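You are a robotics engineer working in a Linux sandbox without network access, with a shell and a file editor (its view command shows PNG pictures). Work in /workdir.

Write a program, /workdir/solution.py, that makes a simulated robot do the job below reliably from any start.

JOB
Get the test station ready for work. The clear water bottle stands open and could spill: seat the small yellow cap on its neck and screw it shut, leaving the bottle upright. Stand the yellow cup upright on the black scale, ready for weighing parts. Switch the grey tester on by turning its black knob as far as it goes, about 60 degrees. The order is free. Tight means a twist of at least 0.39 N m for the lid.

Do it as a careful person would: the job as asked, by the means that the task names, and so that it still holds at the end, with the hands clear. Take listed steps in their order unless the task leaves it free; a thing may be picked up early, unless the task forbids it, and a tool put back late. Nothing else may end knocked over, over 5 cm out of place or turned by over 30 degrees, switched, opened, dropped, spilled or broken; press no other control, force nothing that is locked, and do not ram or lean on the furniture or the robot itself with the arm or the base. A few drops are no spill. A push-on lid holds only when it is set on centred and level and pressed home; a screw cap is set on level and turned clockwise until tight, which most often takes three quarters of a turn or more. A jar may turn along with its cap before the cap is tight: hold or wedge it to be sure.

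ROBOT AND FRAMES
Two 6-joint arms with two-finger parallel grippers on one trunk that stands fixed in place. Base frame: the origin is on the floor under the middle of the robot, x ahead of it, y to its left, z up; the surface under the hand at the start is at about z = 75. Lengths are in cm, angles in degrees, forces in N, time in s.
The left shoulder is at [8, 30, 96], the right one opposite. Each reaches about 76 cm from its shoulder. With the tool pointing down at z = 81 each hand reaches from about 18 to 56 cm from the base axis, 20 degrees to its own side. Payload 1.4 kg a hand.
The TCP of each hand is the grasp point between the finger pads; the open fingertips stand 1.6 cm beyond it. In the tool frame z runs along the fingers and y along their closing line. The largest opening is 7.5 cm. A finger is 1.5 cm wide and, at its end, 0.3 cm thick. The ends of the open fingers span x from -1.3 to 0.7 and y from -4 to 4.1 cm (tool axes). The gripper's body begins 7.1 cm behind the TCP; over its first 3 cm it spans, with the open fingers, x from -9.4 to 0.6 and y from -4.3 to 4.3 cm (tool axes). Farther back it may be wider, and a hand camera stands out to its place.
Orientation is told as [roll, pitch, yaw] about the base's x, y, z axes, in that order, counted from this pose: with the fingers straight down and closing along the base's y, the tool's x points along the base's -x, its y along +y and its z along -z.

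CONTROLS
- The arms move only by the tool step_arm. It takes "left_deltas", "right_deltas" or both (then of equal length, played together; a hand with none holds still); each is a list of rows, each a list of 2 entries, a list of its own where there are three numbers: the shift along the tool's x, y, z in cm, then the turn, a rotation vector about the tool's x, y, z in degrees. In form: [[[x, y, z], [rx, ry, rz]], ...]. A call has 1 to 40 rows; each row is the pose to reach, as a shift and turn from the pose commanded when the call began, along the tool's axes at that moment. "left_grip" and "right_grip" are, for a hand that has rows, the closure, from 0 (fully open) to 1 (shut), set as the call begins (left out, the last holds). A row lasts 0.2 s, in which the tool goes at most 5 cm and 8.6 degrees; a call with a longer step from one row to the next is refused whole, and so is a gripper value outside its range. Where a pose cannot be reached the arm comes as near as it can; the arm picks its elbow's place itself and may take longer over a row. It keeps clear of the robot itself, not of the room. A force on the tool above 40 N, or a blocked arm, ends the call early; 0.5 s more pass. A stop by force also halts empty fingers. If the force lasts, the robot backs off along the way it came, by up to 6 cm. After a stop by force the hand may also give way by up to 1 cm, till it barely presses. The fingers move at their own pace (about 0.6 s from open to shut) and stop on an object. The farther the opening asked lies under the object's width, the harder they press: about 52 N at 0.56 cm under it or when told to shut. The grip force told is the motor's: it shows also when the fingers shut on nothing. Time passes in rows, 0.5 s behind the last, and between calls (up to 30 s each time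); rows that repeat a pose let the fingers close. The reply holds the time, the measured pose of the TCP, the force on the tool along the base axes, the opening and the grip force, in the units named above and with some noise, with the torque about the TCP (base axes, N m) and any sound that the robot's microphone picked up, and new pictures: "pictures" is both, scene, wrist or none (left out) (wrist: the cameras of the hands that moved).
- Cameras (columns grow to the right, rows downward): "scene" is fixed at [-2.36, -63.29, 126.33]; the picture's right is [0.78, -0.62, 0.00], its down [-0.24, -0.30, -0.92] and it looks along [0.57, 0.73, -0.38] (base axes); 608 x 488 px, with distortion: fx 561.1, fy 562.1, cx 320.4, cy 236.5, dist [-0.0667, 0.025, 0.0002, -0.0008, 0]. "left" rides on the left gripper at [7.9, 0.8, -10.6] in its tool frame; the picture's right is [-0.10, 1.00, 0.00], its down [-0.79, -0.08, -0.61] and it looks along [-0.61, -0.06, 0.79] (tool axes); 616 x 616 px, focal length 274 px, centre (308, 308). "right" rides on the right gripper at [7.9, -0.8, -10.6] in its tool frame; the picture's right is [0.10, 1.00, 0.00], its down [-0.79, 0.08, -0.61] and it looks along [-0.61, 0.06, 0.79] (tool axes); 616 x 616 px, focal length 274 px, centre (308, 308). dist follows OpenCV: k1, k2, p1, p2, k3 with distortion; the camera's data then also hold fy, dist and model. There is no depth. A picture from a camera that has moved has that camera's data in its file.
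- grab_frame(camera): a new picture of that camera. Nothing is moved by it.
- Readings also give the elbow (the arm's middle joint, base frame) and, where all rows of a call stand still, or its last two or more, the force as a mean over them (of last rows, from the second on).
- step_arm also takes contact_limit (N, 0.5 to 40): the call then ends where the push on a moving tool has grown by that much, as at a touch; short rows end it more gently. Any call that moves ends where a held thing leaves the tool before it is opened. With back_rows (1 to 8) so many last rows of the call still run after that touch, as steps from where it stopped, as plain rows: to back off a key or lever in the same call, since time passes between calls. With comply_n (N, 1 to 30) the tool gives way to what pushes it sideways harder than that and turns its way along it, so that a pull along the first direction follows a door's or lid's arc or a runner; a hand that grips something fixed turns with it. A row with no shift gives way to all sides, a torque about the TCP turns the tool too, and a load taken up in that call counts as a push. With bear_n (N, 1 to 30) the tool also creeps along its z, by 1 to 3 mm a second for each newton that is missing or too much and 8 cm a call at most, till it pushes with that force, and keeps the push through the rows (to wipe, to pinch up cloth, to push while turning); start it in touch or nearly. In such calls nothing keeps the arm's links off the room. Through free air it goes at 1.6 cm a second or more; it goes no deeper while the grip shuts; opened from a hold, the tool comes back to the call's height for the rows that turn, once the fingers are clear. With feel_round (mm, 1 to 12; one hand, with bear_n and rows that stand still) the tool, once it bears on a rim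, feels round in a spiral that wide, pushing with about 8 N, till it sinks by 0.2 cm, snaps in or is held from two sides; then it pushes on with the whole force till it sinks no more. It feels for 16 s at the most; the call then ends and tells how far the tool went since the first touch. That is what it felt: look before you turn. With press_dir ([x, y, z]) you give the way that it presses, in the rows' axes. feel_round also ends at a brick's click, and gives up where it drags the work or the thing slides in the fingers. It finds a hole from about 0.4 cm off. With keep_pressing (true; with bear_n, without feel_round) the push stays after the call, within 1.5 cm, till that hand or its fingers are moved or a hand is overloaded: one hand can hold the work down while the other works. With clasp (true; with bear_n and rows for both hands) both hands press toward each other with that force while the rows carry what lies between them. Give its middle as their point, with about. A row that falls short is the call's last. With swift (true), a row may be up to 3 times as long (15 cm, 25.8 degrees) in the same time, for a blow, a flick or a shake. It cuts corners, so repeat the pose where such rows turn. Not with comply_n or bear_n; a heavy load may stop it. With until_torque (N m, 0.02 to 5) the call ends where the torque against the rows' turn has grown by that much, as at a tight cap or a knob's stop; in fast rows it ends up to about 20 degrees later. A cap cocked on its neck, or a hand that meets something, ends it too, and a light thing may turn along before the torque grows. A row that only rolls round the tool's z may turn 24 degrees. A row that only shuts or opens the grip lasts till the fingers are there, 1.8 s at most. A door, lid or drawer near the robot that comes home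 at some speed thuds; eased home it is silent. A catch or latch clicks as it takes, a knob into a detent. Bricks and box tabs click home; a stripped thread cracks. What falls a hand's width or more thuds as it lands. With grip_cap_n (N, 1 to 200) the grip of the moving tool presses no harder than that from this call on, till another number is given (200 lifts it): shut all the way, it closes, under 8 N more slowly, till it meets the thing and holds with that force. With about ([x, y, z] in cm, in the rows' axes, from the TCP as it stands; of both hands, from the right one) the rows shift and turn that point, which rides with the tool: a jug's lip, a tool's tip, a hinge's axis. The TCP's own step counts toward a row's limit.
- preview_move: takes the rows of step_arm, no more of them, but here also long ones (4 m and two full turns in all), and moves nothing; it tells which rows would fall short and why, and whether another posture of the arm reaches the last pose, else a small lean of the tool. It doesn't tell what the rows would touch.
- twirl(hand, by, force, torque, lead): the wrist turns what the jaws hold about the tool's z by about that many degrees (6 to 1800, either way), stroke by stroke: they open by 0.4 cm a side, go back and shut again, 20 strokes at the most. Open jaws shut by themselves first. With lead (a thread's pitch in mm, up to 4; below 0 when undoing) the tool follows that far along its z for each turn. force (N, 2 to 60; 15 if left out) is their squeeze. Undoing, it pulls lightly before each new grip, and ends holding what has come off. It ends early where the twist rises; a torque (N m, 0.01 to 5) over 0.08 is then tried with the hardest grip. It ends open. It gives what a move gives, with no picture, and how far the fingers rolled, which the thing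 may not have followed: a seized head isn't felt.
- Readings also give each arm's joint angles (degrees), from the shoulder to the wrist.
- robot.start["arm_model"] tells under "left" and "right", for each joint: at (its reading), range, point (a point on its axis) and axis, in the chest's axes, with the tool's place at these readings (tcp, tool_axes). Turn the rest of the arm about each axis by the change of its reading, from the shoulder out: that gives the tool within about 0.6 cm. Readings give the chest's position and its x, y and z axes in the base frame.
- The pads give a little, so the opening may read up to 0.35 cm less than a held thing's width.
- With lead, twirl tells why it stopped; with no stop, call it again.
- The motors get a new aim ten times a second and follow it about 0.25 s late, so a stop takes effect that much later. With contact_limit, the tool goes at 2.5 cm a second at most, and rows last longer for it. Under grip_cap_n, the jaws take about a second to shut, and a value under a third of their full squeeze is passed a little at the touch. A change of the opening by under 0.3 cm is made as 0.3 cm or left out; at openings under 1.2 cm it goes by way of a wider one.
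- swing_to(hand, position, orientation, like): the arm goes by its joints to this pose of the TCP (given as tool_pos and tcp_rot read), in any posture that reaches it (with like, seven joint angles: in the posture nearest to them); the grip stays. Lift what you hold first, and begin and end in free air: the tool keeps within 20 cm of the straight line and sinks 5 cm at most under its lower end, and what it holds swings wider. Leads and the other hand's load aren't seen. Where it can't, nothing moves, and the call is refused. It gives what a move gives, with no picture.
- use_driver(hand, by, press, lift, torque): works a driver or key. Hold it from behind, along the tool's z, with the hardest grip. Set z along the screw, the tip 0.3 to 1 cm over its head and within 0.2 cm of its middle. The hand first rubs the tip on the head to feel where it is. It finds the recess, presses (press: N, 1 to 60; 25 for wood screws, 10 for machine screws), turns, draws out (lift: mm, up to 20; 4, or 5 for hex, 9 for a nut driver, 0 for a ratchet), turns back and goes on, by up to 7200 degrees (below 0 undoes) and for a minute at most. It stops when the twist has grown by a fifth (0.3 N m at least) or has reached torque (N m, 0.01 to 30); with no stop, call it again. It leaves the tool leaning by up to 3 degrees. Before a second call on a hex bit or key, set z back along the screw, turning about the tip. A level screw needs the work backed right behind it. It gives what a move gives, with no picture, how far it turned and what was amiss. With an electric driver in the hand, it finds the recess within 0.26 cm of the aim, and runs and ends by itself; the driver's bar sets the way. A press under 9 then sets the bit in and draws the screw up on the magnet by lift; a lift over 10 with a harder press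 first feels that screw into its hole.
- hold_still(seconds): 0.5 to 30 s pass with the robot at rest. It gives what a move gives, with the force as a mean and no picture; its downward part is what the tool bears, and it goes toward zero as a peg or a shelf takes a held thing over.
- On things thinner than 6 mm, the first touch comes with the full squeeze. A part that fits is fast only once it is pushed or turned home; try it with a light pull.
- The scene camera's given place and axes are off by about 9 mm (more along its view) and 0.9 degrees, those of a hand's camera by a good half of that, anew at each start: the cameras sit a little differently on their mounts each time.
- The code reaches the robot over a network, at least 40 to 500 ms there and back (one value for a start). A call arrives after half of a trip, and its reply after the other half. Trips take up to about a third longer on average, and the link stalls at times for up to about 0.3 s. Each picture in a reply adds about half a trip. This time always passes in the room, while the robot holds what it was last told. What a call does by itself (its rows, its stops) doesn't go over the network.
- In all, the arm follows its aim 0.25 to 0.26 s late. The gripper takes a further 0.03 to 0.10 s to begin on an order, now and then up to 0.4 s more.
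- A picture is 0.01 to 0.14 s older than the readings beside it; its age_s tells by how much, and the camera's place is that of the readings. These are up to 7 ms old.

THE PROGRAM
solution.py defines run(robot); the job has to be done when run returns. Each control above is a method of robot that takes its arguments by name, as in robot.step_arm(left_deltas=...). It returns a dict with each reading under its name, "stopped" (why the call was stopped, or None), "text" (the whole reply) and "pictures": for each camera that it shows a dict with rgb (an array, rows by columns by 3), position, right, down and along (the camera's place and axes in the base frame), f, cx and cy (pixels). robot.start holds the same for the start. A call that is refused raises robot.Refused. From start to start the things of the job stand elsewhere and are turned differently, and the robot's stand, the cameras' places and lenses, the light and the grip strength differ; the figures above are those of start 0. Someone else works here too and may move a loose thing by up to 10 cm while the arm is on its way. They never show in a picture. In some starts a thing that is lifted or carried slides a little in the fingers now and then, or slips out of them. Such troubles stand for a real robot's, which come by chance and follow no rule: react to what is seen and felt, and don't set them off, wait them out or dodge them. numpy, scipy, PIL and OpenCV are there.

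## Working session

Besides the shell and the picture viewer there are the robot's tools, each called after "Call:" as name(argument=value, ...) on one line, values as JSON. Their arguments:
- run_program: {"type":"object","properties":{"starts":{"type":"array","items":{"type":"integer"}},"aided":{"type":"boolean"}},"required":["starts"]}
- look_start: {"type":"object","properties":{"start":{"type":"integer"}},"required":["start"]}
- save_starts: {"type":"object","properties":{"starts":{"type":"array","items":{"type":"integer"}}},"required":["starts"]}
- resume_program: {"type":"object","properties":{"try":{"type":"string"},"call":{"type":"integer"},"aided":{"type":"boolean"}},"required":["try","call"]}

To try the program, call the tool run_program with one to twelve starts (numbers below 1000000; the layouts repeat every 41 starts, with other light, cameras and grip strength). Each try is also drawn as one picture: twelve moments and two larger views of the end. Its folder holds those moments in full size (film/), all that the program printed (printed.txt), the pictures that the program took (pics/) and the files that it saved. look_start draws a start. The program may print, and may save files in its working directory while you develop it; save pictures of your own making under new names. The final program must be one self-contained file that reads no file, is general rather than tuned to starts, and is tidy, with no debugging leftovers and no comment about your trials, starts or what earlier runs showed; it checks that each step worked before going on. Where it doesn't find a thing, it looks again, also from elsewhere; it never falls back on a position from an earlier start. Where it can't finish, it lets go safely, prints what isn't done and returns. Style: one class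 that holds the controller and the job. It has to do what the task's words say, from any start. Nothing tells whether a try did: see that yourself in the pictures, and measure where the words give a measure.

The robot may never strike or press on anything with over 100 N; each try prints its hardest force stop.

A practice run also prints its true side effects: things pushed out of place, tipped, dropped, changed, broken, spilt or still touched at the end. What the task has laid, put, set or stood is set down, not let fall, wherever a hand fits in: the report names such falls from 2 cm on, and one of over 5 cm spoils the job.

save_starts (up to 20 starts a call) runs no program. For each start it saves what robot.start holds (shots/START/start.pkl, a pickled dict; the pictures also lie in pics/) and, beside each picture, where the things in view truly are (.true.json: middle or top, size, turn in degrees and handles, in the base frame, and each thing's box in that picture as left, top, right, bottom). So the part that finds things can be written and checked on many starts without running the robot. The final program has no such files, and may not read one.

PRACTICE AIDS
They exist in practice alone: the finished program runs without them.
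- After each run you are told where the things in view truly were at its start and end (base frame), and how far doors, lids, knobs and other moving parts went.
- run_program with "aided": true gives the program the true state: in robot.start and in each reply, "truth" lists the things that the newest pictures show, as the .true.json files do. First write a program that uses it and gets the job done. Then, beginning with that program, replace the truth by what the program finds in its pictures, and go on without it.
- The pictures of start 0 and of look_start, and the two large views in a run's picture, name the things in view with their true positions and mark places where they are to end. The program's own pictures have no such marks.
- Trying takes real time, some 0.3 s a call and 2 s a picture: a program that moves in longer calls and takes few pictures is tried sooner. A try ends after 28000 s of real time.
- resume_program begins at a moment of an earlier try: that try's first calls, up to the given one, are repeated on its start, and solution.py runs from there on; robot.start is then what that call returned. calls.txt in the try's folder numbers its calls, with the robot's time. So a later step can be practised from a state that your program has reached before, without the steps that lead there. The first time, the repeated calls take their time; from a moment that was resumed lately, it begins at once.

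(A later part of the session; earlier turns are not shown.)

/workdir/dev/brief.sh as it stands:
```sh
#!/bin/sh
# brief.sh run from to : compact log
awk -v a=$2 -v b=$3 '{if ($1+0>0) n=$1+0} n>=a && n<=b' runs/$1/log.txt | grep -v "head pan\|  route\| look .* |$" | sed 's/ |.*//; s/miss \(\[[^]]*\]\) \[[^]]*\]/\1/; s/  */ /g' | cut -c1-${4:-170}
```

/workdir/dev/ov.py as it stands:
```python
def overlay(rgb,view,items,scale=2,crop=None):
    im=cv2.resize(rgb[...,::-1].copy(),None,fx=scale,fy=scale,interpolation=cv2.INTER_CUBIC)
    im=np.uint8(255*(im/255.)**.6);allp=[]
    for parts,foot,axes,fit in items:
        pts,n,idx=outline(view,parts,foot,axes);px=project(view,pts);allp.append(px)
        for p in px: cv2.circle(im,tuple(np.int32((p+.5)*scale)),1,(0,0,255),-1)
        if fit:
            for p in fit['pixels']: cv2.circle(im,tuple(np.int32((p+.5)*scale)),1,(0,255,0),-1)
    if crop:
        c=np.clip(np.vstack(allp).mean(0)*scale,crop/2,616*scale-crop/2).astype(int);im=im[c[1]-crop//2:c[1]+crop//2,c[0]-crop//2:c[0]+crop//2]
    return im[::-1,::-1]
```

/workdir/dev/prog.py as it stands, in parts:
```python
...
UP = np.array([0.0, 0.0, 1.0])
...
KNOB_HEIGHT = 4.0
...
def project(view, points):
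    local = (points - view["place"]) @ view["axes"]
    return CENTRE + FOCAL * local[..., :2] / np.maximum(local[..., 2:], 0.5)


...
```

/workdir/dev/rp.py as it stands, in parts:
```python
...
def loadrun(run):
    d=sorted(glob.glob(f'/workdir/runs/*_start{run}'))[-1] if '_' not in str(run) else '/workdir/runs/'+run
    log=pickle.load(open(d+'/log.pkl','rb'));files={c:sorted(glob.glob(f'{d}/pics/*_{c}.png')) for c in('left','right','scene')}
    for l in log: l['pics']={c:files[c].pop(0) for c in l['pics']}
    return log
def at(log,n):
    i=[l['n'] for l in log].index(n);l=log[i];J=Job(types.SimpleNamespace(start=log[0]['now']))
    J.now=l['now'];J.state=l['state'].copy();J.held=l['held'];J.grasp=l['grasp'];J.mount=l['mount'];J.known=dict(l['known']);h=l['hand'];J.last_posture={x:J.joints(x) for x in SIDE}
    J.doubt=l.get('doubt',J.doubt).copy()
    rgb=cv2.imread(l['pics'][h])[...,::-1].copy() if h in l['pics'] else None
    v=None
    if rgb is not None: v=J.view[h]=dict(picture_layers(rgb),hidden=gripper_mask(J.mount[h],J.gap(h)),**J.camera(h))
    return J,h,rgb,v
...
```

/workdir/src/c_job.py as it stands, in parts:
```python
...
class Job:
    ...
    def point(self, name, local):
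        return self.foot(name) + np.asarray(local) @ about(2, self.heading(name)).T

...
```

```bash
cd /workdir && dev/brief.sh 026_start205 85 150 190
```

```text
85 228s go l [60.1 9.7 101.3 4.9 50.5 0.1] [-0.07 -0.01 -0.07] F [6 -3 2] Tz 0.0 -0.09 gap 3.06 
== take right bottle [0. 0. 11. 0. 85. 0.] 35.91475753370764
86 229s grip r 7.5 -> 7.49 0.1
87 236s go r [51.2 2.8 88.9 35.8 84.6 -0.1] [-0.03 0.11 -0.08] F [-2 -2 2] Tz -0.03 0.05 gap 7.49 
88 look r bottle[0.22 0.07]
 true cap [60.4, 9.6, 100.1] -58.0 2 
89 240s go r [53.9 4.9 86.5 36.2 84.8 0.1] [-0.09 0.07 -0.15] F [-3 -2 4] Tz 0.0 -0.05 gap 7.49 
90 242s go r [54.1 4.7 86.5 35.8 85. 0. ] [0.03 -0.06 -0.13] F [-2 0 0] Tz -0.02 0.06 gap 7.49 
91 243s go r [54.1 4.7 86.7 35.6 85.6 0.1] [0.05 -0.04 0.02] F [-2 -1 2] Tz -0.02 -0.03 gap 7.49 
92 look r bottle[0.23 -0.3 ]
 true cap [60.4, 9.6, 100.1] -58.0 2 
93 249s go r [60.7 9.3 85.6 36.2 84.8 0.1] [-0.2 -0.08 -0.26] F [-4 -3 2] Tz -0.06 -0.02 gap 7.49 
94 250s go r [60.8 9.2 85.6 35.8 85. 0.2] [-0.03 -0.14 -0.31] F [-4 -2 2] Tz 0.0 -0.06 gap 7.49 
95 252s go r [60.9 9.4 85.8 35.9 85.3 -0.1] [-0.02 0.03 -0.11] F [-4 -2 2] Tz -0.04 0.0 gap 7.49 
96 253s grip r 0.0 -> 5.9 39.1
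== seat_cap left 4.7797268085622875 -60.22027319143771
97 256s go l [60.4 9.6 101.3 4.6 51.2 3.2] [0.26 0.04 0.02] F [-5 2 -1] Tz 0.0 0.01 gap 3.06 
98 257s go l [60.1 9.6 101.2 5. 50.8 3.9] [-0. 0. -0.01] F [-2 2 -1] Tz -0.04 0.02 gap 3.06 
99 look l neck[0.52 -0.02]
 true cap [60.5, 9.5, 100.1] -60.0 3 
 true bottle [60.7, 9.7, 85.7] -34.0 0 
99 grasp cap sup [0.88] [0.6] centre [-0.38 0.04 2.24] was [0.25 0.18 1.27] true [0.68 -0.07 1.05] turn [-1.9 0.3 1.1]
100 261s go l [60.2 9.4 98.9 4.8 50.5 2.4] [-0.15 0.02 -0.14] F [-1 0 1] Tz -0.07 0.03 gap 3.06 
101 262s go l [60.4 9.4 98.7 4.8 50.6 2.7] [0.01 0.03 -0.31] F [0 0 2] Tz 0.0 0.02 gap 3.06 
102 264s go l [60.5 9.3 99.6 5.1 51.8 2.5] [0.13 -0.17 0.54] F [4 -1 0] Tz -0.04 0.03 gap 3.06 
103 265s go l [60.2 9.5 98.9 5. 50.3 2.8] [-0.17 0.08 -0.21] F [-4 0 0] Tz -0.01 0.04 gap 3.06 
104 look l neck[0.74 0.28]
 true cap [60.5, 9.3, 97.7] -60.0 2 
 true bottle [60.8, 9.7, 85.6] -34.0 0 
104 grasp cap sup [0.83] [0.6] centre [-0.41 -0. 2.28] was [0.25 0.1 1.27] true [0.77 -0.26 1. ] turn [-0.9 0.3 1.3]
105 268s go l [60.6 9.8 98.8 4.9 50.4 2.5] [-0.12 -0.03 -0.29] F [-4 2 -1] Tz 0.09 0.0 gap 3.06 
106 270s go l [60.9 9.9 98.9 4.9 51.1 2.4] [0.14 0.03 -0.18] F [0 0 -1] Tz -0.02 0.05 gap 3.06 
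107 271s go l [60.8 9.7 99.2 4.7 51.3 2.3] [0.06 -0.09 0.17] F [4 -2 -1] Tz -0.03 -0.03 gap 3.06 
108 273s go l [60.7 9.8 99.3 4.7 51.3 2.3] [-0. -0.02 0.22] F [4 -1 0] Tz 0.01 0.03 gap 3.06 
109 look l neck[0.71 0.15]
 true cap [61.1, 9.7, 98.0] -60.0 3 
 true bottle [60.8, 9.7, 85.6] -34.0 0 
109 grasp None
110 277s go l [60.6 9.8 98.2 4.8 50.9 2.6] [-0.08 0.08 -0.11] F [-3 2 1] Tz -0.01 0.03 gap 3.06 
111 278s go l [60.8 9.7 98.3 4.7 51.4 2.3] [0.08 -0.02 0.03] F [3 -1 2] Tz -0.01 -0.03 gap 3.06 
112 281s go l [60.7 9.6 98.3 4.3 52.9 1.5] [0.34 -0.02 1.44] F [6 -3 3] Tz -0.04 -0.01 gap 3.06 
113 neck_gap 0.1s 1.28 
114 285s go l [60.1 9.7 98.1 4.6 52.8 1.7] [0.29 0.07 1.25] F [4 -1 1] Tz 0.03 0.01 gap 3.06 
115 neck_gap 0.1s 1.04 
116 289s go l [60.6 9.8 97.5 4.5 51.1 2.3] [-0.39 0.06 0.64] F [-7 3 1] Tz 0.02 0.04 gap 3.1 
117 neck_gap 0.1s 0.56 
118 295s go l [60.9 10.3 97.4 -60.7 51.9 1.9] [-0.11 -0.2 0.79] F [6 -1 5] Tz 0.11 -0.02 gap 3.1 
119 neck_gap 0.0s 0.44 
== tighten left 50.86250771837922 4.7797268085622875 -60.22027319143771
120 297s grip l 4.5 -> 4.46 0.1
121 301s go l [60.7 9.8 95.9 4.9 50.7 0.4] [-0. -0. -0.32] F [-9 5 -3] Tz -0.08 -0.09 gap 4.46 
122 302s go l [60.7 9.8 96.3 4.9 50.9 -0.1] [-0. 0.02 0.07] F [2 -1 -2] Tz -0.02 -0.04 gap 4.46 
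123 304s grip l 2.5 -> 3.02 50.9
124 308s go l [60.9 10.3 96.1 -60.4 51.2 -0.2] [-0.21 -0.2 0.38] F [-8 0 0] Tz 0.02 -0.01 gap 3.02 
124 turn_cap 0.0s False 
125 310s grip l 4.5 -> 4.54 0.0
126 313s go l [60.8 9.8 96.1 4.7 50.8 -0.1] [0.05 -0.01 -0.18] F [0 0 1] Tz -0.1 -0.12 gap 4.54 
127 315s go l [60.7 9.8 96.3 4.9 50.6 0.1] [-0.04 -0.01 0.07] F [3 -1 -2] Tz -0.03 0.01 gap 4.54 
128 316s grip l 2.5 -> 3.06 50.5
129 320s go l [61. 10.2 96.3 -60.4 51.4 0. ] [-0.07 -0.31 0.57] F [-15 2 -1] Tz 0.1 0.03 gap 3.06 
129 turn_cap 0.0s False 
130 322s grip l 4.5 -> 4.46 0.0
131 325s go l [60.8 9.8 96. 4.9 50.7 -0.1] [0.08 0.02 -0.25] F [-6 4 -2] Tz -0.06 -0.05 gap 4.46 
132 326s go l [60.7 9.9 96.3 4.9 50.7 0.3] [-0.03 0.08 0.09] F [3 -2 0] Tz 0.05 -0.06 gap 4.46 
133 328s grip l 2.5 -> 3.02 50.6
134 332s go l [61.2 10.3 96.2 -59.7 51.2 -0.4] [0.04 -0.2 0.44] F [-13 0 0] Tz 0.55 -0.32 gap 3.02 
134 turn_cap 0.0s False 
135 334s grip l 4.5 -> 4.54 0.1
136 337s go l [60.7 9.8 96.1 4.9 50.9 -0.2] [0.01 0.04 -0.17] F [-2 2 0] Tz -0.05 -0.07 gap 4.54 
137 338s go l [60.7 9.7 96.1 4.7 50.8 0.1] [-0.02 -0.08 -0.14] F [-7 5 -2] Tz -0.02 -0.04 gap 4.54 
138 340s grip l 2.5 -> 3.06 50.4
139 344s go l [61.3 10.2 96. -58.6 50.8 -1.7] [0.22 -0.35 0.27] F [-10 -2 0] Tz 1.03 -0.85 gap 3.02 
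140 345s go l [61.3 10.2 96. -59.9 50.9 -1.8] [0.19 -0.35 0.16] F [-14 -1 0] Tz 1.04 -0.8 gap 3.02 
141 347s go l [61.3 10.3 96.2 -58.6 51.4 -1.2] [0.15 -0.24 0.12] F [13 -4 1] Tz 0.37 -0.55 gap 3.02 
141 turn_cap 0.0s True 
142 neck_gap 0.0s 0.24 
== let_go left
143 350s grip l 4.5 -> 4.54 0.0
144 353s go l [61.3 10.3 100. -58.4 51.2 -1.8] [0.12 0.13 -0.13] F [-9 0 -2] Tz 0.04 -0.1 gap 4.54 
== let_go right
145 354s grip r 7.5 -> 7.49 0.0
146 358s go r [53.8 4.7 86.5 35.7 85.5 -0.4] [-0.19 0.06 -0.03] F [3 3 -3] Tz 0.03 -0.01 gap 7.49 
Traceback (most recent call last):
 File "solution.py", line 1445, in run
 try: _run(_Robot(robot))
 ~~~~^^^^^^^^^^^^^^^
 File "solution.py", line 1362, in run
 Job(robot).work()
 ~~~~~~~~~~~~~~~^^
 File "solution.py", line 1353, in work
 if name in left and self.attempt(self.free_hands, name) and self.attempt(left[name][0]):
 ~~~~~~~~~~~~^^^^^^^^^^^^^^^
 File "solution.py", line 1340, in attempt
 step(*arguments)
 ~~~~^^^^^^^^^^^^
 File "solution.py", line 1381, in g
 try: r = f(self, *a, **k)
 ~^^^^^^^^^^^^^^^
 File "solution.py", line 1322, in close_bottle
 self.sight(OTHER[hand], "bottle")
 ~~~~~~~~~~^^^^^^^^^^^^^^^^^^^^^^^
 File "solution.py", line 1012, in sight
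 if name not in self.look(hand):
 ~~~~~~~~~^^^^^^
 File "solution.py", line 954, in look
 return self.study(hand, self.photograph(hand), self.loose_names() + names)
 ~~~~~~~~~~~~~~~~^^
 File "solution.py", line 949, in loose_names
 away = ["neck", *self.held.values()] + ["cap"] * self.cap_seated
 ~~~~~~~~^~~~~~~~~~~~~~~~~
TypeError: can't multiply sequence by non-int of type 'numpy.bool'

cpu 18 calls 147
```

```bash
cd /workdir && grep -v "head pan" runs/026_start231/log.txt | awk '{if ($1+0>0) n=$1+0} n>=72 && n<=112' | cut -c1-200
```

```text
72 172s grip r 4.5 -> 4.47 0.0
73 174s go r [65.5 -23.9 90.  14.7 36.5 -8.7] miss [0.1 0.01 0.19] [-0.  0.3 -0.1] F [-1 0 -2] Tz -0.01 0.0 gap 4.47 
74  look r cup[0.2 -0.28] cap[66.8 16.9] tester[0.3 -0.11] | tester:0.0:3 tester:0.0:4 cup:1.0:2 cup:1.0:3 cap:1.0:1 cap:1.0:2
== close_bottle
== fetch_cap
 plan no arm can take the cap to the 27.1 
    left [-0.7 0.  1.7 0. 48.  0. ] 41.9
74  route 0.5s 2 
75 179s go r [63.1 -25.1 95.5  7.1 42.6 -10.8] miss [0.14 -0.02 0.1 ] [-0.1 0.2 -0.4] F [5 1 1] Tz 0.1 0.02 gap 4.47 
76 184s go r [30. -37.9 103.9 -14.9 24.9 -0.2] miss [-0.  0.06 -0.14] [0.1 -0.1 -0.2] F [1 0 0] Tz -0.03 -0.02 gap 4.47 
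== take left cap [-0.75 0.  1.71 0.  48.  0. ] 41.88400688890394
77 186s grip l 4.7 -> 4.68 0.0
77  route 0.9s 3 
78 191s go l [48.8 15.3 84.2 45.8 59.3 14.2] miss [-0.  0.11 -0.17] [0.2 -0.2 -0. ] F [-3 5 0] Tz 0.01 -0.07 gap 4.68 
79 194s go l [63.3 14.1 84.7 38.1 49.9 -0.6] miss [0.  0.04 -0.16] [0.1 0.1 0.6] F [-11  5  1] Tz 0.0 -0.06 gap 4.68 
80 196s go l [65.2 15.8 83.2 42.5 47.8 0.9] miss [-0.31 0.01 -0.61] [0.6 -0.2 0.9] F [-15  7  0] Tz -0.03 -0.05 gap 4.68 
81  look l cap[0.45 -0.11] | cap:1.0:8 cap:1.0:9
82 200s go l [66.6 16.3 79.4 41.6 48. -0.2] miss [0.25 -0.07 -0.37] [-0.3 -0. -0.2] F [-3 1 1] Tz -0.02 -0.06 gap 4.68 
83 201s go l [66.5 16.2 80.5 42.1 48.7 0.2] miss [0.12 -0.14 0.8 ] [-0.5 0.1 -0.7] F [-3 2 -1] Tz -0.02 -0.04 gap 4.68 
84 203s go l [65.9 16.6 78.8 43.2 46.6 1.8] miss [-0.46 0.26 -0.99] [1.4 -0.4 1.9] F [-4 3 1] Tz 0.0 -0.07 gap 4.68 
85 204s go l [66.7 16.4 80.2 42.2 48.9 -0.4] miss [0.32 0.02 0.45] [-0.6 0.1 -1.3] F [1 0 -2] Tz 0.01 -0.04 gap 4.68 
86  look l cap[0.66 -0.48] | cap:1.0:12 cap:1.0:40
87 208s go l [66.7 16. 77. 41.9 48.5 -0.1] miss [0.12 -0.  0.23] [-0.  0.5 -0.1] F [-9 4 1] Tz -0.02 -0.06 gap 4.68 
88 210s go l [66.5 16.1 76.7 42.2 47.7 0.1] miss [-0.15 0.14 -0.15] [0.5 -0.2 0.2] F [-11  5  1] Tz -0.01 -0.08 gap 4.68 
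89 211s go l [66.7 15.8 76.7 41.5 47.9 -0.5] miss [0.13 -0.17 -0.07] [-0.3 -0. -0.3] F [10 -5 1] Tz -0.02 -0.09 gap 4.68 
90 213s go l [66.6 15.9 77.1 42. 48.2 0.3] miss [0.05 -0.11 0.47] [-0.2 0.2 -0.1] F [-11  6  0] Tz 0.0 -0.04 gap 4.68 
91 214s grip l 0.0 -> 3.04 25.5
92 217s go l [66.5 16.1 81.2 42.3 48.4 0.8] miss [-0.03 -0.01 0.23] [0. 0.2 0. ] F [10 -4 0] Tz 0.0 -0.03 gap 3.04 
93  look l |
   true cap [66.1, 17.1, 79.7] -135.0 0 
93  grasp cap sup [1.] [0.65] centre [0.41 -0.01 1.51] was [0.42 -0.01 1.48] true [0.92 1.04 1.3 ] turn [0.2 -0.2 0. ]
 plan the bottle is not within reach 3.5 
    left 48.2 45.1 -2.3 -67.3
93  route 0.6s 3 
94 223s go l [59.8  8.8 100.8 22.8 79.5 -12.4] miss [0.01 0.1 0.05] [0.3 -0.1 0.3] F [8 -6 0] Tz 0.02 -0.04 gap 3.04 
95 227s go l [58.2 23.2 105.2 -2.2 48.2  0.3] miss [0.02 -0.01 -0.2 ] [0.1 -0.  0.3] F [-7 1 -5] Tz 0.03 -0.06 gap 3.04 
96 228s go l [58.2 23.2 101.2 -2.5 47.9 -0.1] miss [0.03 0.01 -0.14] [-0.1 -0.3 -0.1] F [10 -3 3] Tz 0.05 -0.02 gap 3.04 
== take right bottle [0. 0. 11. 0. 85. 0.] 45.136360538813015
97 230s grip r 7.5 -> 7.48 0.0
97  route 0.1s 1 
98 237s go r [50.4 14.6 88.5 45. 84.4 -0.1] miss [-0.08 -0.1 -0.52] [-0.1 -0.6 -0.1] F [-2 -4 3] Tz -0.04 0.01 gap 7.48 
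99  look r bottle[-2.21 -3.64] | bottle:0.0:13 bottle:0.0:303
   true cap [58.5, 23.1, 99.7] -180.0 1 
!! take the bottle has been moved
100  look l tester[0.39 -0.15] | tester:0.8:7 tester:0.8:10
   true cap [58.5, 23.1, 99.7] -180.0 1 
100  grasp cap sup [0.93] [0.68] centre [0.55 0.03 1.3 ] was [0.44 0.01 1.5 ] true [0.78 -0.07 1.27] turn [0.5 0.8 -0.3]
== close_bottle
 plan the bottle is not within reach 3.5 
    left 48.2 44.6 -11.6 -76.6
100  route 0.4s 1 
101 248s go r [30.1 -38. 103.9 -14.8 24.7 -0.1] miss [0.13 0.04 -0.1 ] [0.2 -0.3 -0.1] F [-1 2 -2] Tz 0.0 -0.01 gap 7.48 
101  route 0.6s 2 
102 250s go l [58.2 23.2 105.1 -2.9 47.1 -0.6] miss [0.12 -0.05 -0.02] [-0.1 0. -0.2] F [-6 1 -3] Tz -0.01 -0.08 gap 3.04 
103 252s go l [55.6 19.9 101.2 -11.2 47.7  0. ] miss [-0.  0.08 -0.13] [0.4 -0.5 0. ] F [5 -1 3] Tz -0.02 -0.06 gap 3.04 
== take right bottle [0. 0. 11. 0. 85. 0.] 44.64930470699907
104 253s grip r 7.5 -> 7.48 0.0
104  route 0.1s 1 
105 260s go r [47.7 11.3 88.7 44.7 84.6 -0. ] miss [-0.06 0.02 -0.27] [0. -0.4 -0. ] F [-4 -4 3] Tz -0.01 0.02 gap 7.48 
106  look r | bottle:0.0:34 bottle:0.0:403 bottle:0.0:8 bottle:0.0:71 bottle:0.0:16 bottle:0.0:33
   true cap [56.0, 20.0, 99.8] 172.0 1 
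!! take the bottle is not where it was
107  look l tester[0.38 -0.16] | tester:0.9:6 tester:0.9:13
   true cap [56.0, 20.0, 99.8] 172.0 1 
107  grasp cap sup [0.93] [0.68] centre [0.41 0.  1.53] was [0.43 0.01 1.49] true [0.78 0.1 1.26] turn [-0.7 -0.3 -0.6]
== close_bottle
== search bottle
107  route 0.5s 3 
108 266s go r [44.9 9.9 96.9 48.5 64.9 1.7] miss [0.03 -0.13 -0.13] [-0.1 0.2 -0.2] F [-1 -1 -3] Tz -0.04 0.05 gap 7.48 
109 268s go r [43.7 10.2 101.2 46.3 57.5  3.7] miss [0.06 -0.04 0.18] [-0.1 0.3 0. ] F [-4 -4 -3] Tz 0.02 0.06 gap 7.48 
110 270s go r [42.  10. 103.8 41.6 45.  -0.4] miss [0.03 -0.01 -0.15] [-0.4 -0. -0.4] F [-4 -5 -4] Tz 0.07 0.05 gap 7.48 
111  look r bottle[0.4 -0.11] tester[0.38 -0.15] | bottle:0.7:11 tester:0.0:4 tester:0.0:7
   true cap [55.9, 20.0, 99.8] 172.0 1 
 plan the bottle is not within reach 3.5 
    left 48.2 45.2 -2.3 -67.3
111  route 0.1s 1 
112 278s go r [30. -37.8 103.9 -14.7 24.8  0.2] miss [0.04 0.19 -0.07] [0.3 -0.2 0.2] F [-3 3 -5] Tz -0.03 0.0 gap 7.48 
112  route 0.4s 2 
```

```bash
cd /workdir && grep -v "head pan" runs/026_start234/log.txt | awk '{if ($1+0>0) n=$1+0} n>=20 && n<=52' | cut -c1-200
```

```text
20 49s go r [47. -15. 103.  8.3 25.1  0.4] miss [0.02 -0.02 0. ] [0.3 0.1 0.4] F [-6 -3 -4] Tz 0.01 0.07 gap 7.49 
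22 52s go r [30. -15.9 104.  10.2 14.8  0.4] miss [-0.04 0.07 -0.04] [0.2 -0.2 0.4] F [3 2 3] Tz 0.06 0.09 gap 7.49 
23  look r cup[-0.07 -0.16] scale[64.  2.9] | scale:1.0:4 scale:1.0:4 cup:1.0:1 cup:1.0:2
23  look r |
23  look r |
23  look r cap[-0.18 0.03] cup[-0.07 -0.08] scale[63.9 3. ] | scale:1.0:5 scale:1.0:7 cup:1.0:1 cup:1.0:2 cap:1.0:1 cap:1.0:3
23  look r scale[63.9 3. ] tester[-0.1  0.07] | tester:0.7:2 tester:0.7:2 scale:0.9:4 scale:0.9:4
23  look r cap[-0.16 0.05] cup[-0.09 -0.07] tester[-0.1  0.05] | tester:0.0:3 tester:0.0:4 cup:1.0:1 cup:1.0:1 cap:1.0:2 cap:1.0:2
24 58s go r [29.9 -38. 103.8 -14.5 24.5  0.4] miss [-0.07 0.01 -0.15] [0.5 -0.5 0.4] F [1 1 2] Tz -0.05 0.06 gap 7.49 
== switch_on
 plan no arm reaches the knob 4.6 
    left 1 [-22. 65. -85.]
25 64s grip l 0.0 -> 0.03 0.1
25  route 0.1s 1 
26 71s go l [55.3 28.1 83. -21.8 64.8 -85. ] miss [0.01 0.02 -0.16] [0.1 -0.2 -0. ] F [-3 0 3] Tz 0.04 -0.06 gap 0.03 
27  look l tester[-0.02 0.03] | tester:0.7:6 tester:0.7:9
27  knob_angle 0.0s 2.0 0.0
== push_knob left 1 [-22. 65. -85.] 1.0
27  route 0.1s 1 
28 74s go l [55.4 28.  83. -22.1 65. -85.1] miss [0.04 -0.02 -0.11] [-0.2 -0. -0.1] F [-2 -1 4] Tz 0.07 -0.02 gap 0.03 
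29  look l tester[-0.02 0.04] | tester:0.6:6 tester:0.6:9
30 77s go l [58.8 26.7 81.5 -21.9 65.4 -85.1] miss [0.  0.03 0.08] [-0.  0.4 -0.1] F [-3 0 2] Tz -0.05 -0.04 gap 0.03 
31  look l tester[-0.02 0.04] | tester:0.4:4 tester:0.4:5
32 80s go l [60.6 26.1 80.4 -21.8 64.6 -85. ] miss [-0.1  0.08 -0.22] [0.1 -0.4 -0. ] F [-4 0 1] Tz -0.12 -0.03 gap 0.03 
33 82s go l [60.7 25.9 80.5 -22.1 64.8 -85.3] miss [-0.07 -0.13 -0.09] [-0.3 -0.3 -0.3] F [-2 0 2] Tz 0.02 -0.04 gap 0.03 
34 83s go l [60.8 26.  80.7 -21.9 65.4 -85. ] miss [0.1 0.01 0.13] [0.1 0.3 0.1] F [-2 0 1] Tz 0.01 -0.01 gap 0.03 
35 86s go l [61.2 24.7 80.7 -18.1 65.1 -83.6] miss [0.42 1.95 0.05] [3.9 0.1 1.4] F [0 5 0] Tz -0.05 -0.04 gap 0.03 
36 88s go l [58.9 24.7 80.9 -21.6 64.8 -84.9] miss [-0.09 0.01 -0.12] [0.3 -0.2 0.1] F [2 0 -5] Tz 0.02 -0.06 gap 0.03 
37 91s go l [55.3 28.1 83. -21.9 64.9 -85.1] miss [-0.13 0.03 -0.2 ] [0. -0.1 -0.1] F [3 0 -3] Tz 0.07 -0.04 gap 0.03 
38  look l tester[-0.02 0.04] | tester:0.7:5 tester:0.7:10
38  knob_angle 0.0s 3.0 1.2
== push_knob left 1 [-22. 65. -85.] 0.85
39  look l tester[-0.02 0.04] | tester:0.6:5 tester:0.6:5
40 96s go l [58.8 26.7 81.4 -21.9 64.9 -85. ] miss [0.04 -0.  0.05] [0. -0.1 0. ] F [-4 0 3] Tz -0.06 -0.07 gap 0.03 
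41  look l tester[-0.  0.02] | tester:0.5:5 tester:0.5:10
42 99s go l [60.7 26.  80.4 -21.9 65.1 -85. ] miss [-0.05 0.05 -0.04] [0.1 0.1 0. ] F [-4 0 3] Tz -0.01 0.02 gap 0.03 
43 103s go l [60.9 24.4 80.1 -18.8 63.9 -84.1] miss [0.14 1.75 -0.39] [3.2 -1.1 0.9] F [2 4 -2] Tz -0.09 -0.03 gap 0.03 
44 105s go l [58.9 24.6 80.8 -21.8 64.7 -84.9] miss [-0.1 -0.  -0.05] [0.2 -0.3 0.1] F [4 0 -4] Tz 0.07 -0.05 gap 0.03 
45 107s go l [55.2 27.9 82.9 -22.  64.7 -85.3] miss [-0.18 -0.11 -0.15] [0. -0.3 -0.3] F [2 0 -3] Tz 0.02 -0.03 gap 0.03 
46  look l tester[-0.  0.02] | tester:0.6:5 tester:0.6:10
46  knob_angle 0.0s 3.0 1.1
== push_knob left 1 [-22. 65. -85.] 1.15
46  route 0.1s 1 
47 110s go l [55.4 28.  83.2 -22.  64.9 -85.2] miss [-0.07 -0.02 -0.06] [0. -0.1 -0.2] F [0 0 -3] Tz 0.06 -0.03 gap 0.03 
48  look l tester[-0.  0.02] | tester:0.4:4 tester:0.4:4
49 114s go l [58.9 26.8 81.6 -22.1 65.2 -85.1] miss [0.08 0.08 0. ] [-0.1 0.2 -0.1] F [-4 0 2] Tz -0.05 0.0 gap 0.03 
50  look l tester[0.01 -0. ] | tester:0.4:5 tester:0.4:10
51 117s go l [60.8 26.  80.8 -22.1 65. -85. ] miss [-0.03 -0.01 0.02] [-0. -0. 0.] F [-4 0 2] Tz -0.07 -0.05 gap 0.03 
52 120s go l [61.2 24.7 80.7 -18.4 64.6 -83.8] miss [0.37 2.  -0.11] [3.6 -0.4 1.2] F [2 6 -3] Tz -0.07 -0.04 gap 0.03 
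```

```bash
cd /workdir && ls runs/026_start234/pics | head -30 | tr '\n' ' '; cat dev/mont.py dev/crop.py dev/rp.py; grep -A12 "push_knob" runs/026_start205/log.txt | cut -c1-170 | grep " go "; grep -A14 "push_knob" runs/026_start231/log.txt | cut -c1-170| grep " go "
```

```text
000_left.json 000_left.png 000_right.json 000_right.png 000_scene.json 000_scene.png 005_left.json 005_left.png 007_left.json 007_left.png 010_left.json 010_left.png 013_left.json 013_left.png 016_left.json 016_left.png 020_right.json 020_right.png 023_right.json 023_right.png 026_right.json 026_right.png 028_right.json 028_right.png 031_right.json 031_right.png 038_left.json 038_left.png 040_left.json 040_left.png import sys,cv2,numpy as np
out=sys.argv[1]; nc=int(sys.argv[2]); sc=float(sys.argv[3])
ims=[cv2.imread(p) for p in sys.argv[4:]]
H=max(i.shape[0] for i in ims);W=max(i.shape[1] for i in ims)
ims=[cv2.resize(cv2.copyMakeBorder(i,0,H-i.shape[0],0,W-i.shape[1],0),None,fx=sc,fy=sc,interpolation=cv2.INTER_AREA if sc<1 else cv2.INTER_CUBIC) for i in ims]
while len(ims)%nc: ims.append(ims[0]*0)
cv2.imwrite(out,np.vstack([np.hstack(ims[i:i+nc]) for i in range(0,len(ims),nc)]))
import sys,cv2,numpy as np
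out,nc,x0,y0,w,h,s=sys.argv[1],*map(int,sys.argv[2:8])
ims=[cv2.resize(cv2.imread(f)[y0:y0+h,x0:x0+w],(w*s,h*s),interpolation=cv2.INTER_CUBIC) for f in sys.argv[8:]]
for i,f in zip(ims,sys.argv[8:]): cv2.putText(i,f.split('/')[-1][:-4],(3,14),0,.5,(0,0,255),1)
while len(ims)%nc: ims.append(ims[0]*0)
cv2.imwrite(out,np.vstack([np.hstack(ims[i:i+nc]) for i in range(0,len(ims),nc)]))
import sys,pickle,types,glob,time
exec(open('/workdir/dev/prog.py').read());exec(open('/workdir/dev/ov.py').read())
np.set_printoptions(precision=2,suppress=True,linewidth=220)
NAMES={'cap':'lid','cup':'plastic cup','bottle':'water bottle','neck':'water bottle','tester':'tester power knob','scale':'bench scale'}
def rdir(run): return run if '/' in run else glob.glob(f'/workdir/runs/*_start{run}')[-1] if '_' not in run else '/workdir/runs/'+run
def loadrun(run):
    d=sorted(glob.glob(f'/workdir/runs/*_start{run}'))[-1] if '_' not in str(run) else '/workdir/runs/'+run
    log=pickle.load(open(d+'/log.pkl','rb'));files={c:sorted(glob.glob(f'{d}/pics/*_{c}.png')) for c in('left','right','scene')}
    for l in log: l['pics']={c:files[c].pop(0) for c in l['pics']}
    return log
def at(log,n):
    i=[l['n'] for l in log].index(n);l=log[i];J=Job(types.SimpleNamespace(start=log[0]['now']))
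    J.now=l['now'];J.state=l['state'].copy();J.held=l['held'];J.grasp=l['grasp'];J.mount=l['mount'];J.known=dict(l['known']);h=l['hand'];J.last_posture={x:J.joints(x) for x in SIDE}
    J.doubt=l.get('doubt',J.doubt).copy()
    rgb=cv2.imread(l['pics'][h])[...,::-1].copy() if h in l['pics'] else None
    v=None
    if rgb is not None: v=J.view[h]=dict(picture_layers(rgb),hidden=gripper_mask(J.mount[h],J.gap(h)),**J.camera(h))
    return J,h,rgb,v
def truth(l,n):
    for t in l['now'].get('truth') or []:
        if t['name']==NAMES[n]: return t
def true_world(log):
    W={}
    for l in log:
        for n in ('cap','cup','bottle','tester','scale'):
            t=truth(l,n)
            if t and n not in W:
                W[n]=np.r_[t.get('pivot',t['centre'])[:2],75.,bearing(np.array(t['axis'])) if n=='tester' else wrap(t['yaw']+90) if n=='scale' else 0]
    return W
def replay(run,upto=999,cb=None,verbose=True):
    """Re-runs the estimator over the pictures of a run."""
    log=loadrun(run);J=Job(types.SimpleNamespace(start=log[0]['now']));W=true_world(log)
    P=[l for l in log if l['pics']];sur={h:[P[0]]+[l for l in P[1:] if l['hand']==h][:len(SURVEY)] for h in SIDE}
    rd=lambda l,h: cv2.imread(l['pics'][h])[...,::-1].copy()
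    seq=[(h,l) for h in SIDE for l in sur[h]]+[(l['hand'],l) for l in P[1+2*len(SURVEY):]]
    for h in SIDE: J.mount[h]=fit_mount(h,[rd(l,h) for l in sur[h]])
    F=[];f0=J.fuse
    def fu(h,n,fit,*a): r=f0(h,n,fit,*a);F.append(f"/{r[0]:.0f}" if a[0] is J.state else f" {n[:3]}{'?' if trust(n,fit)<2 else ''}:"+''.join(str(min(9,int(x*10))) if y>.3 else '-' for x,y in zip(fit['support'],fit['shown']))+f":{r[0]:.0f}");return r
    J.fuse=fu;out=[]
    for h,l in seq:
        if l['n']>upto: break
        J.now=l['now'];J.held=l.get('held',J.held);J.grasp=l.get('grasp',{})
        for n in J.held.values(): J.known.pop(n,None) if n!='bottle' else 0
        if cb: cb(J,h,l)
        seen=J.study(h,rd(l,h),J.loose_names(),wary=len(out)<12);e={n:(J.foot(n)-truth(l,n).get('pivot',truth(l,n)['centre']))[:2] for n in seen if truth(l,n)}
        out.append((l['n'],h,e))
        if verbose: print(l['n'],h[0],*[f'{n[:3]}({v[0]:.1f},{v[1]:.1f})' for n,v in e.items()],'|',''.join(F))
        F.clear()
    return J,out
31 91s go r [61. -11.5 89.3 11.3 53.7 -15.2] miss [-0.22 0.21 -0.12] [0.1 -0. -0. ] F [8 3 0] Tz -0.04 0.0 gap 0.0 
32 96s go r [66.4 -10.  82.  22.9 56.8 -85. ] miss [-0.  -0.05 -0.1 ] [0.1 -0.2 0. ] F [-5 -1 2] Tz -0.04 0.03 gap 0.0 
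34 100s go r [69.3 -8.7 79.8 22.5 56.7 -85.2] miss [-0.14 -0.09 -0.2 ] [-0.1 -0.3 -0.2] F [-7 -1 2] Tz 0.0 0.04 gap 0.0 
35 102s go r [69.4 -8.7 79.7 23.  57.1 -84.9] miss [0.  -0.02 -0.2 ] [0.3 -0.1 0.2] F [0 1 -1] Tz -0.06 0.06 gap 0.0 
36 103s go r [69.5 -8.6 80.  22.4 57.4 -85.3] miss [-0.02 0.04 0.03] [-0.1 -0. -0.1] F [-1 0 -1] Tz 0.01 0.04 gap 0.0 
38 106s go r [71.2 -8.2 78.6 22.7 57.1 -85.1] miss [-0.06 0.04 -0.27] [0.  0.1 -0.1] F [-6 -2 2] Tz 0.0 0.03 gap 0.0 
39 108s go r [71.4 -8.2 79.1 22.2 57.7 -85.5] miss [0.13 0.06 0.24] [-0.  0.3 -0.1] F [-2 0 -2] Tz -0.02 0.01 gap 0.0 
40 109s go r [71.3 -8.3 78.9 22.1 57.3 -85.4] miss [0.04 0.01 0.05] [-0.1 0.2 -0.1] F [0 0 -1] Tz 0.06 0.07 gap 0.0 
28 77s go r [69. -10.1 81.1 -13.  65.1 75.1] miss [-0.06 0.02 -0.11] [0.1 0.1 0.1] F [-10 -5  3] Tz 0.0 0.0 gap 0.0 
30 82s go r [72.7 -10.8 79.3 -13.1 64.9 74.9] miss [0.06 0.14 -0.2 ] [0. -0.1 -0.1] F [-6 -2 3] Tz -0.02 0.03 gap 0.0 
31 83s go r [72.6 -10.9 79.3 -13.9 64.8 74.5] miss [-0.09 -0.01 -0.16] [-0. -0.4 -0.2] F [4 1 -3] Tz 0.03 0.01 gap 0.0 
32 84s go r [72.7 -10.9 79.7 -13.9 65.1 74.7] miss [0.05 0.01 0.24] [0. 0. 0.2] F [2 1 -3] Tz 0.0 0.03 gap 0.0 
33 86s go r [72.7 -10.9 79.7 -13.4 64.9 74.9] miss [0.06 0.05 0.1 ] [0.3 0.2 0.2] F [4 1 -2] Tz 0.01 -0.02 gap 0.0 
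35 90s go r [74.3 -11.4 78.4 -13.2 64.7 74.9] miss [-0.25 0.12 -0.31] [-0.1 -0.3 -0.1] F [-8 -1 2] Tz -0.05 0.01 gap 0.0 
36 91s go r [74.7 -11.6 78.8 -12.7 65.7 75.4] miss [0.21 -0.03 0.19] [0.3 0.4 0.2] F [-1 0 2] Tz -0.04 0.01 gap 0.0 
37 92s go r [74.5 -11.5 78.5 -12.8 65.2 74.8] miss [-0.07 0.1 -0.09] [0.2 -0.1 -0.1] F [-3 -1 1] Tz 0.01 -0.01 gap 0.0 
38 94s go r [74.5 -11.5 78.5 -13.1 65.3 74.8] miss [-0.02 0.01 -0. ] [-0.  0. -0.1] F [0 0 0] Tz 0.01 -0.01 gap 0.0 
39 98s go r [76.5 -10.  77.5 -14.7 63.6 73.1] miss [-0.45 -0.74 -1.16] [-1.6 -1.4 -1.9] F [-9 -3 2] Tz 0.04 0.01 gap 0.0 
40 100s go r [74.1 -9.7 78.9 -13.3 64.7 74.7] miss [-0.21 -0.13 -0.18] [-0.2 -0.3 -0.3] F [8 2 -3] Tz 0.04 0.0 gap 0.0 
44 108s go r [72.4 -10.8 79.3 -13.2 64.8 74.8] miss [-0.24 0.09 -0.34] [-0.2 -0.2 -0.2] F [-7 -2 2] Tz -0.04 0.02 gap 0.0 
45 109s go r [72.5 -10.8 79.5 -12.7 65.2 75.1] miss [-0.03 0.17 -0.11] [0.3 -0.2 -0. ] F [-10 -3  3] Tz 0.0 -0.03 gap 0.0 
46 111s go r [72.8 -10.9 80. -13.2 66.  75.1] miss [0.2 -0.06 0.33] [-0.1 0.5 -0. ] F [-2 0 0] Tz 0.01 0.03 gap 0.0 
47 112s go r [72.7 -11.  79.7 -13.4 65.2 74.7] miss [0.01 -0.04 -0.04] [-0. -0.1 -0.1] F [0 0 0] Tz 0.02 -0.03 gap 0.0 
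49 116s go r [74.5 -11.5 78.7 -13.3 65.  75.4] miss [-0.04 0.06 -0.11] [-0.2 0.  0.4] F [-12 -3  4] Tz -0.07 0.03 gap 0.0 
50 119s go r [76.5 -9.7 77.8 -13.9 63.8 73.9] miss [-0.38 -0.43 -1.07] [-0.7 -1.2 -1.1] F [-10 -4  3] Tz 0.08 -0.07 gap 0.0 
51 121s go r [74.1 -9.6 79.1 -13.4 64.4 74.5] miss [-0.12 -0.05 -0.17] [-0.2 -0.6 -0.5] F [8 2 -3] Tz 0.06 -0.02 gap 0.0 
52 124s go r [69. -10.3 81.3 -13.3 64.6 74.6] miss [-0.08 -0.17 -0.13] [-0.2 -0.4 -0.4] F [6 2 -3] Tz 0.03 0.0 gap 0.0 
```

```bash
cd /workdir && cat > /tmp/a.py <<'EOF'
exec(open('/workdir/dev/rp.py').read())
ims=[]
for run,ns in (('026_start234',(27,31,38)),('026_start205',(33,37)),('026_start231',(29,))):
    log=loadrun(run)
    for n in ns:
        J,h,rgb,v=at(log,n)
        p=project(v,J.point('tester',KNOB_HEIGHT*UP)).astype(int)
        x,y=np.clip(p-70,0,616-140)
        ims.append(cv2.resize(rgb[y:y+140,x:x+140,::-1],None,fx=3,fy=3,interpolation=cv2.INTER_CUBIC))
cv2.imwrite('/tmp/k.png',np.vstack([np.hstack(ims[:3]),np.hstack(ims[3:])]))
EOF
python3 /tmp/a.py; grep -h "knob_angle" runs/026*/log.txt | head -40 | tr '\n' ';'; grep -A22 "push_knob" runs/026_start205/log.txt | cut -c1-170 | grep " go " | tail -5;  grep -B4 -h "knob_angle" runs/026_start235/log.txt | cut -c1-170
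```

```text
30  knob_angle 0.0s -10.0 0.0;46  knob_angle 0.0s 55.0 60.0;27  knob_angle 0.0s -4.0 0.0;42  knob_angle 0.0s 37.0 39.2;53  knob_angle 0.0s 59.0 60.0;27  knob_angle 0.0s 2.0 0.0;38  knob_angle 0.0s 3.0 1.2;46  knob_angle 0.0s 3.0 1.1;55  knob_angle 0.0s 3.0 1.3;65  knob_angle 0.0s 3.0 1.2;67  knob_angle 0.0s 3.0 1.2;75  knob_angle 0.0s 3.0 1.2;83  knob_angle 0.0s 3.0 1.2;92  knob_angle 0.0s 3.0 1.2;101  knob_angle 0.0s 3.0 1.2;103  knob_angle 0.0s 4.0 1.2;111  knob_angle 0.0s 3.0 1.3;119  knob_angle 0.0s 3.0 1.2;128  knob_angle 0.0s 3.0 1.3;137  knob_angle 0.0s 4.0 1.3;139  knob_angle 0.0s 4.0 1.3;147  knob_angle 0.0s 3.0 1.0;155  knob_angle 0.0s 4.0 1.3;164  knob_angle 0.0s 3.0 1.2;173  knob_angle 0.0s 3.0 1.3;242  knob_angle 0.0s 3.0 1.3;250  knob_angle 0.0s 3.0 1.3;258  knob_angle 0.0s 3.0 1.3;266  knob_angle 0.0s 3.0 1.2;275  knob_angle 0.0s 3.0 1.3;277  knob_angle 0.0s 4.0 1.3;286  knob_angle 0.0s 3.0 1.3;295  knob_angle 0.0s 3.0 1.2;303  knob_angle 0.0s 3.0 1.2;312  knob_angle 0.0s 3.0 1.3;314  knob_angle 0.0s 4.0 1.3;322  knob_angle 0.0s 3.0 1.2;330  knob_angle 0.0s 3.0 1.3;338  knob_angle 0.0s 3.0 1.2;347  knob_angle 0.0s 3.0 1.3;41 113s go r [73.3 -6.4 78.1 21.9 55.2 -85.3] miss [-0.31 -0.55 -0.79] [-0.7 -1.8 -0.3] F [-8 -5 3] Tz 0.05 0.04 gap 0.0 
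42 115s go r [70.9 -6.7 79.3 22.7 56.6 -84.9] miss [-0.1 -0.04 -0.12] [-0. -0.4 0.1] F [7 3 -2] Tz -0.03 0.04 gap 0.0 
43 118s go r [66.3 -10.  82.  22.7 56.5 -85. ] miss [-0.1 -0.06 -0.13] [0. -0.5 -0. ] F [5 2 -3] Tz -0.04 0.04 gap 0.0 
44 122s go r [65.7 -13.8 90.7  5.5 52.6 -30.7] miss [0.05 0.06 -0.09] [0.1 -0.1 -0.3] F [1 1 -1] Tz 0.0 0.04 gap 0.0 
45 126s go r [66.9 -7.1 86.6 -5.4 55.2 30.1] miss [0.08 0.02 -0.09] [-0.1 0.2 0.1] F [1 1 1] Tz 0.09 0.05 gap 0.0 
25 64s grip r 0.0 -> 0.0 0.0
25  route 0.1s 1 
26 71s go r [66.1 -7.9 85.9 -4.7 55. 59.8] miss [-0.12 -0.01 -0.25] [-0.1 0. -0.2] F [-6 -3 2] Tz 0.07 0.04 gap 0.0 
27  look r tester[0.16 0.33] | tester:0.4:6 tester:0.4:8
27  knob_angle 0.0s -8.0 0.0
--
36 91s go r [65.6 -6.8 81.8 -7.7 59.8 84.7] miss [-0.04 0.03 -0.02] [-0.1 -0.2 -0.3] F [6 2 -2] Tz 0.08 0.05 gap 0.0 
36  route 0.1s 1 
37 93s go r [66.4 -7.7 86.2 -4.5 55.2 60.1] miss [0.06 0.08 0.09] [0.1 0.2 0.1] F [0 1 -2] Tz -0.08 0.02 gap 0.0 
38  look r tester[0.16 0.3 ] | tester:0.2:4 tester:0.2:10
38  knob_angle 0.0s -9.0 1.1
--
50 117s go r [65.6 -6.9 81.9 -7.5 59.7 85.2] miss [-0.07 -0.02 -0.04] [0.2 -0.3 0.2] F [5 1 -2] Tz 0.08 0.05 gap 0.0 
50  route 0.1s 1 
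51 120s go r [66.3 -7.8 86.4 -4.6 55.1 60.3] miss [0.01 -0.01 0.31] [0.2 0.1 0.3] F [-3 -1 -1] Tz -0.05 0.07 gap 0.0 
52  look r tester[0.15 0.29] | tester:0.5:4 tester:0.5:5
52  knob_angle 0.0s 17.0 25.1
--
66 147s go r [65.7 -6.7 81.7 -7.9 59.7 84.9] miss [0.05 0.12 0. ] [-0.1 -0.3 -0.1] F [6 2 -3] Tz 0.04 0.0 gap 0.0 
66  route 0.1s 1 
67 149s go r [66.4 -7.9 86.4 -4.8 55.4 60.1] miss [0.15 -0.07 0.26] [-0.1 0.4 0.1] F [-5 -2 -1] Tz -0.07 0.05 gap 0.0 
68  look r tester[0.15 0.3 ] | tester:0.4:5 tester:0.4:9
68  knob_angle 0.0s 59.0 60.0
```

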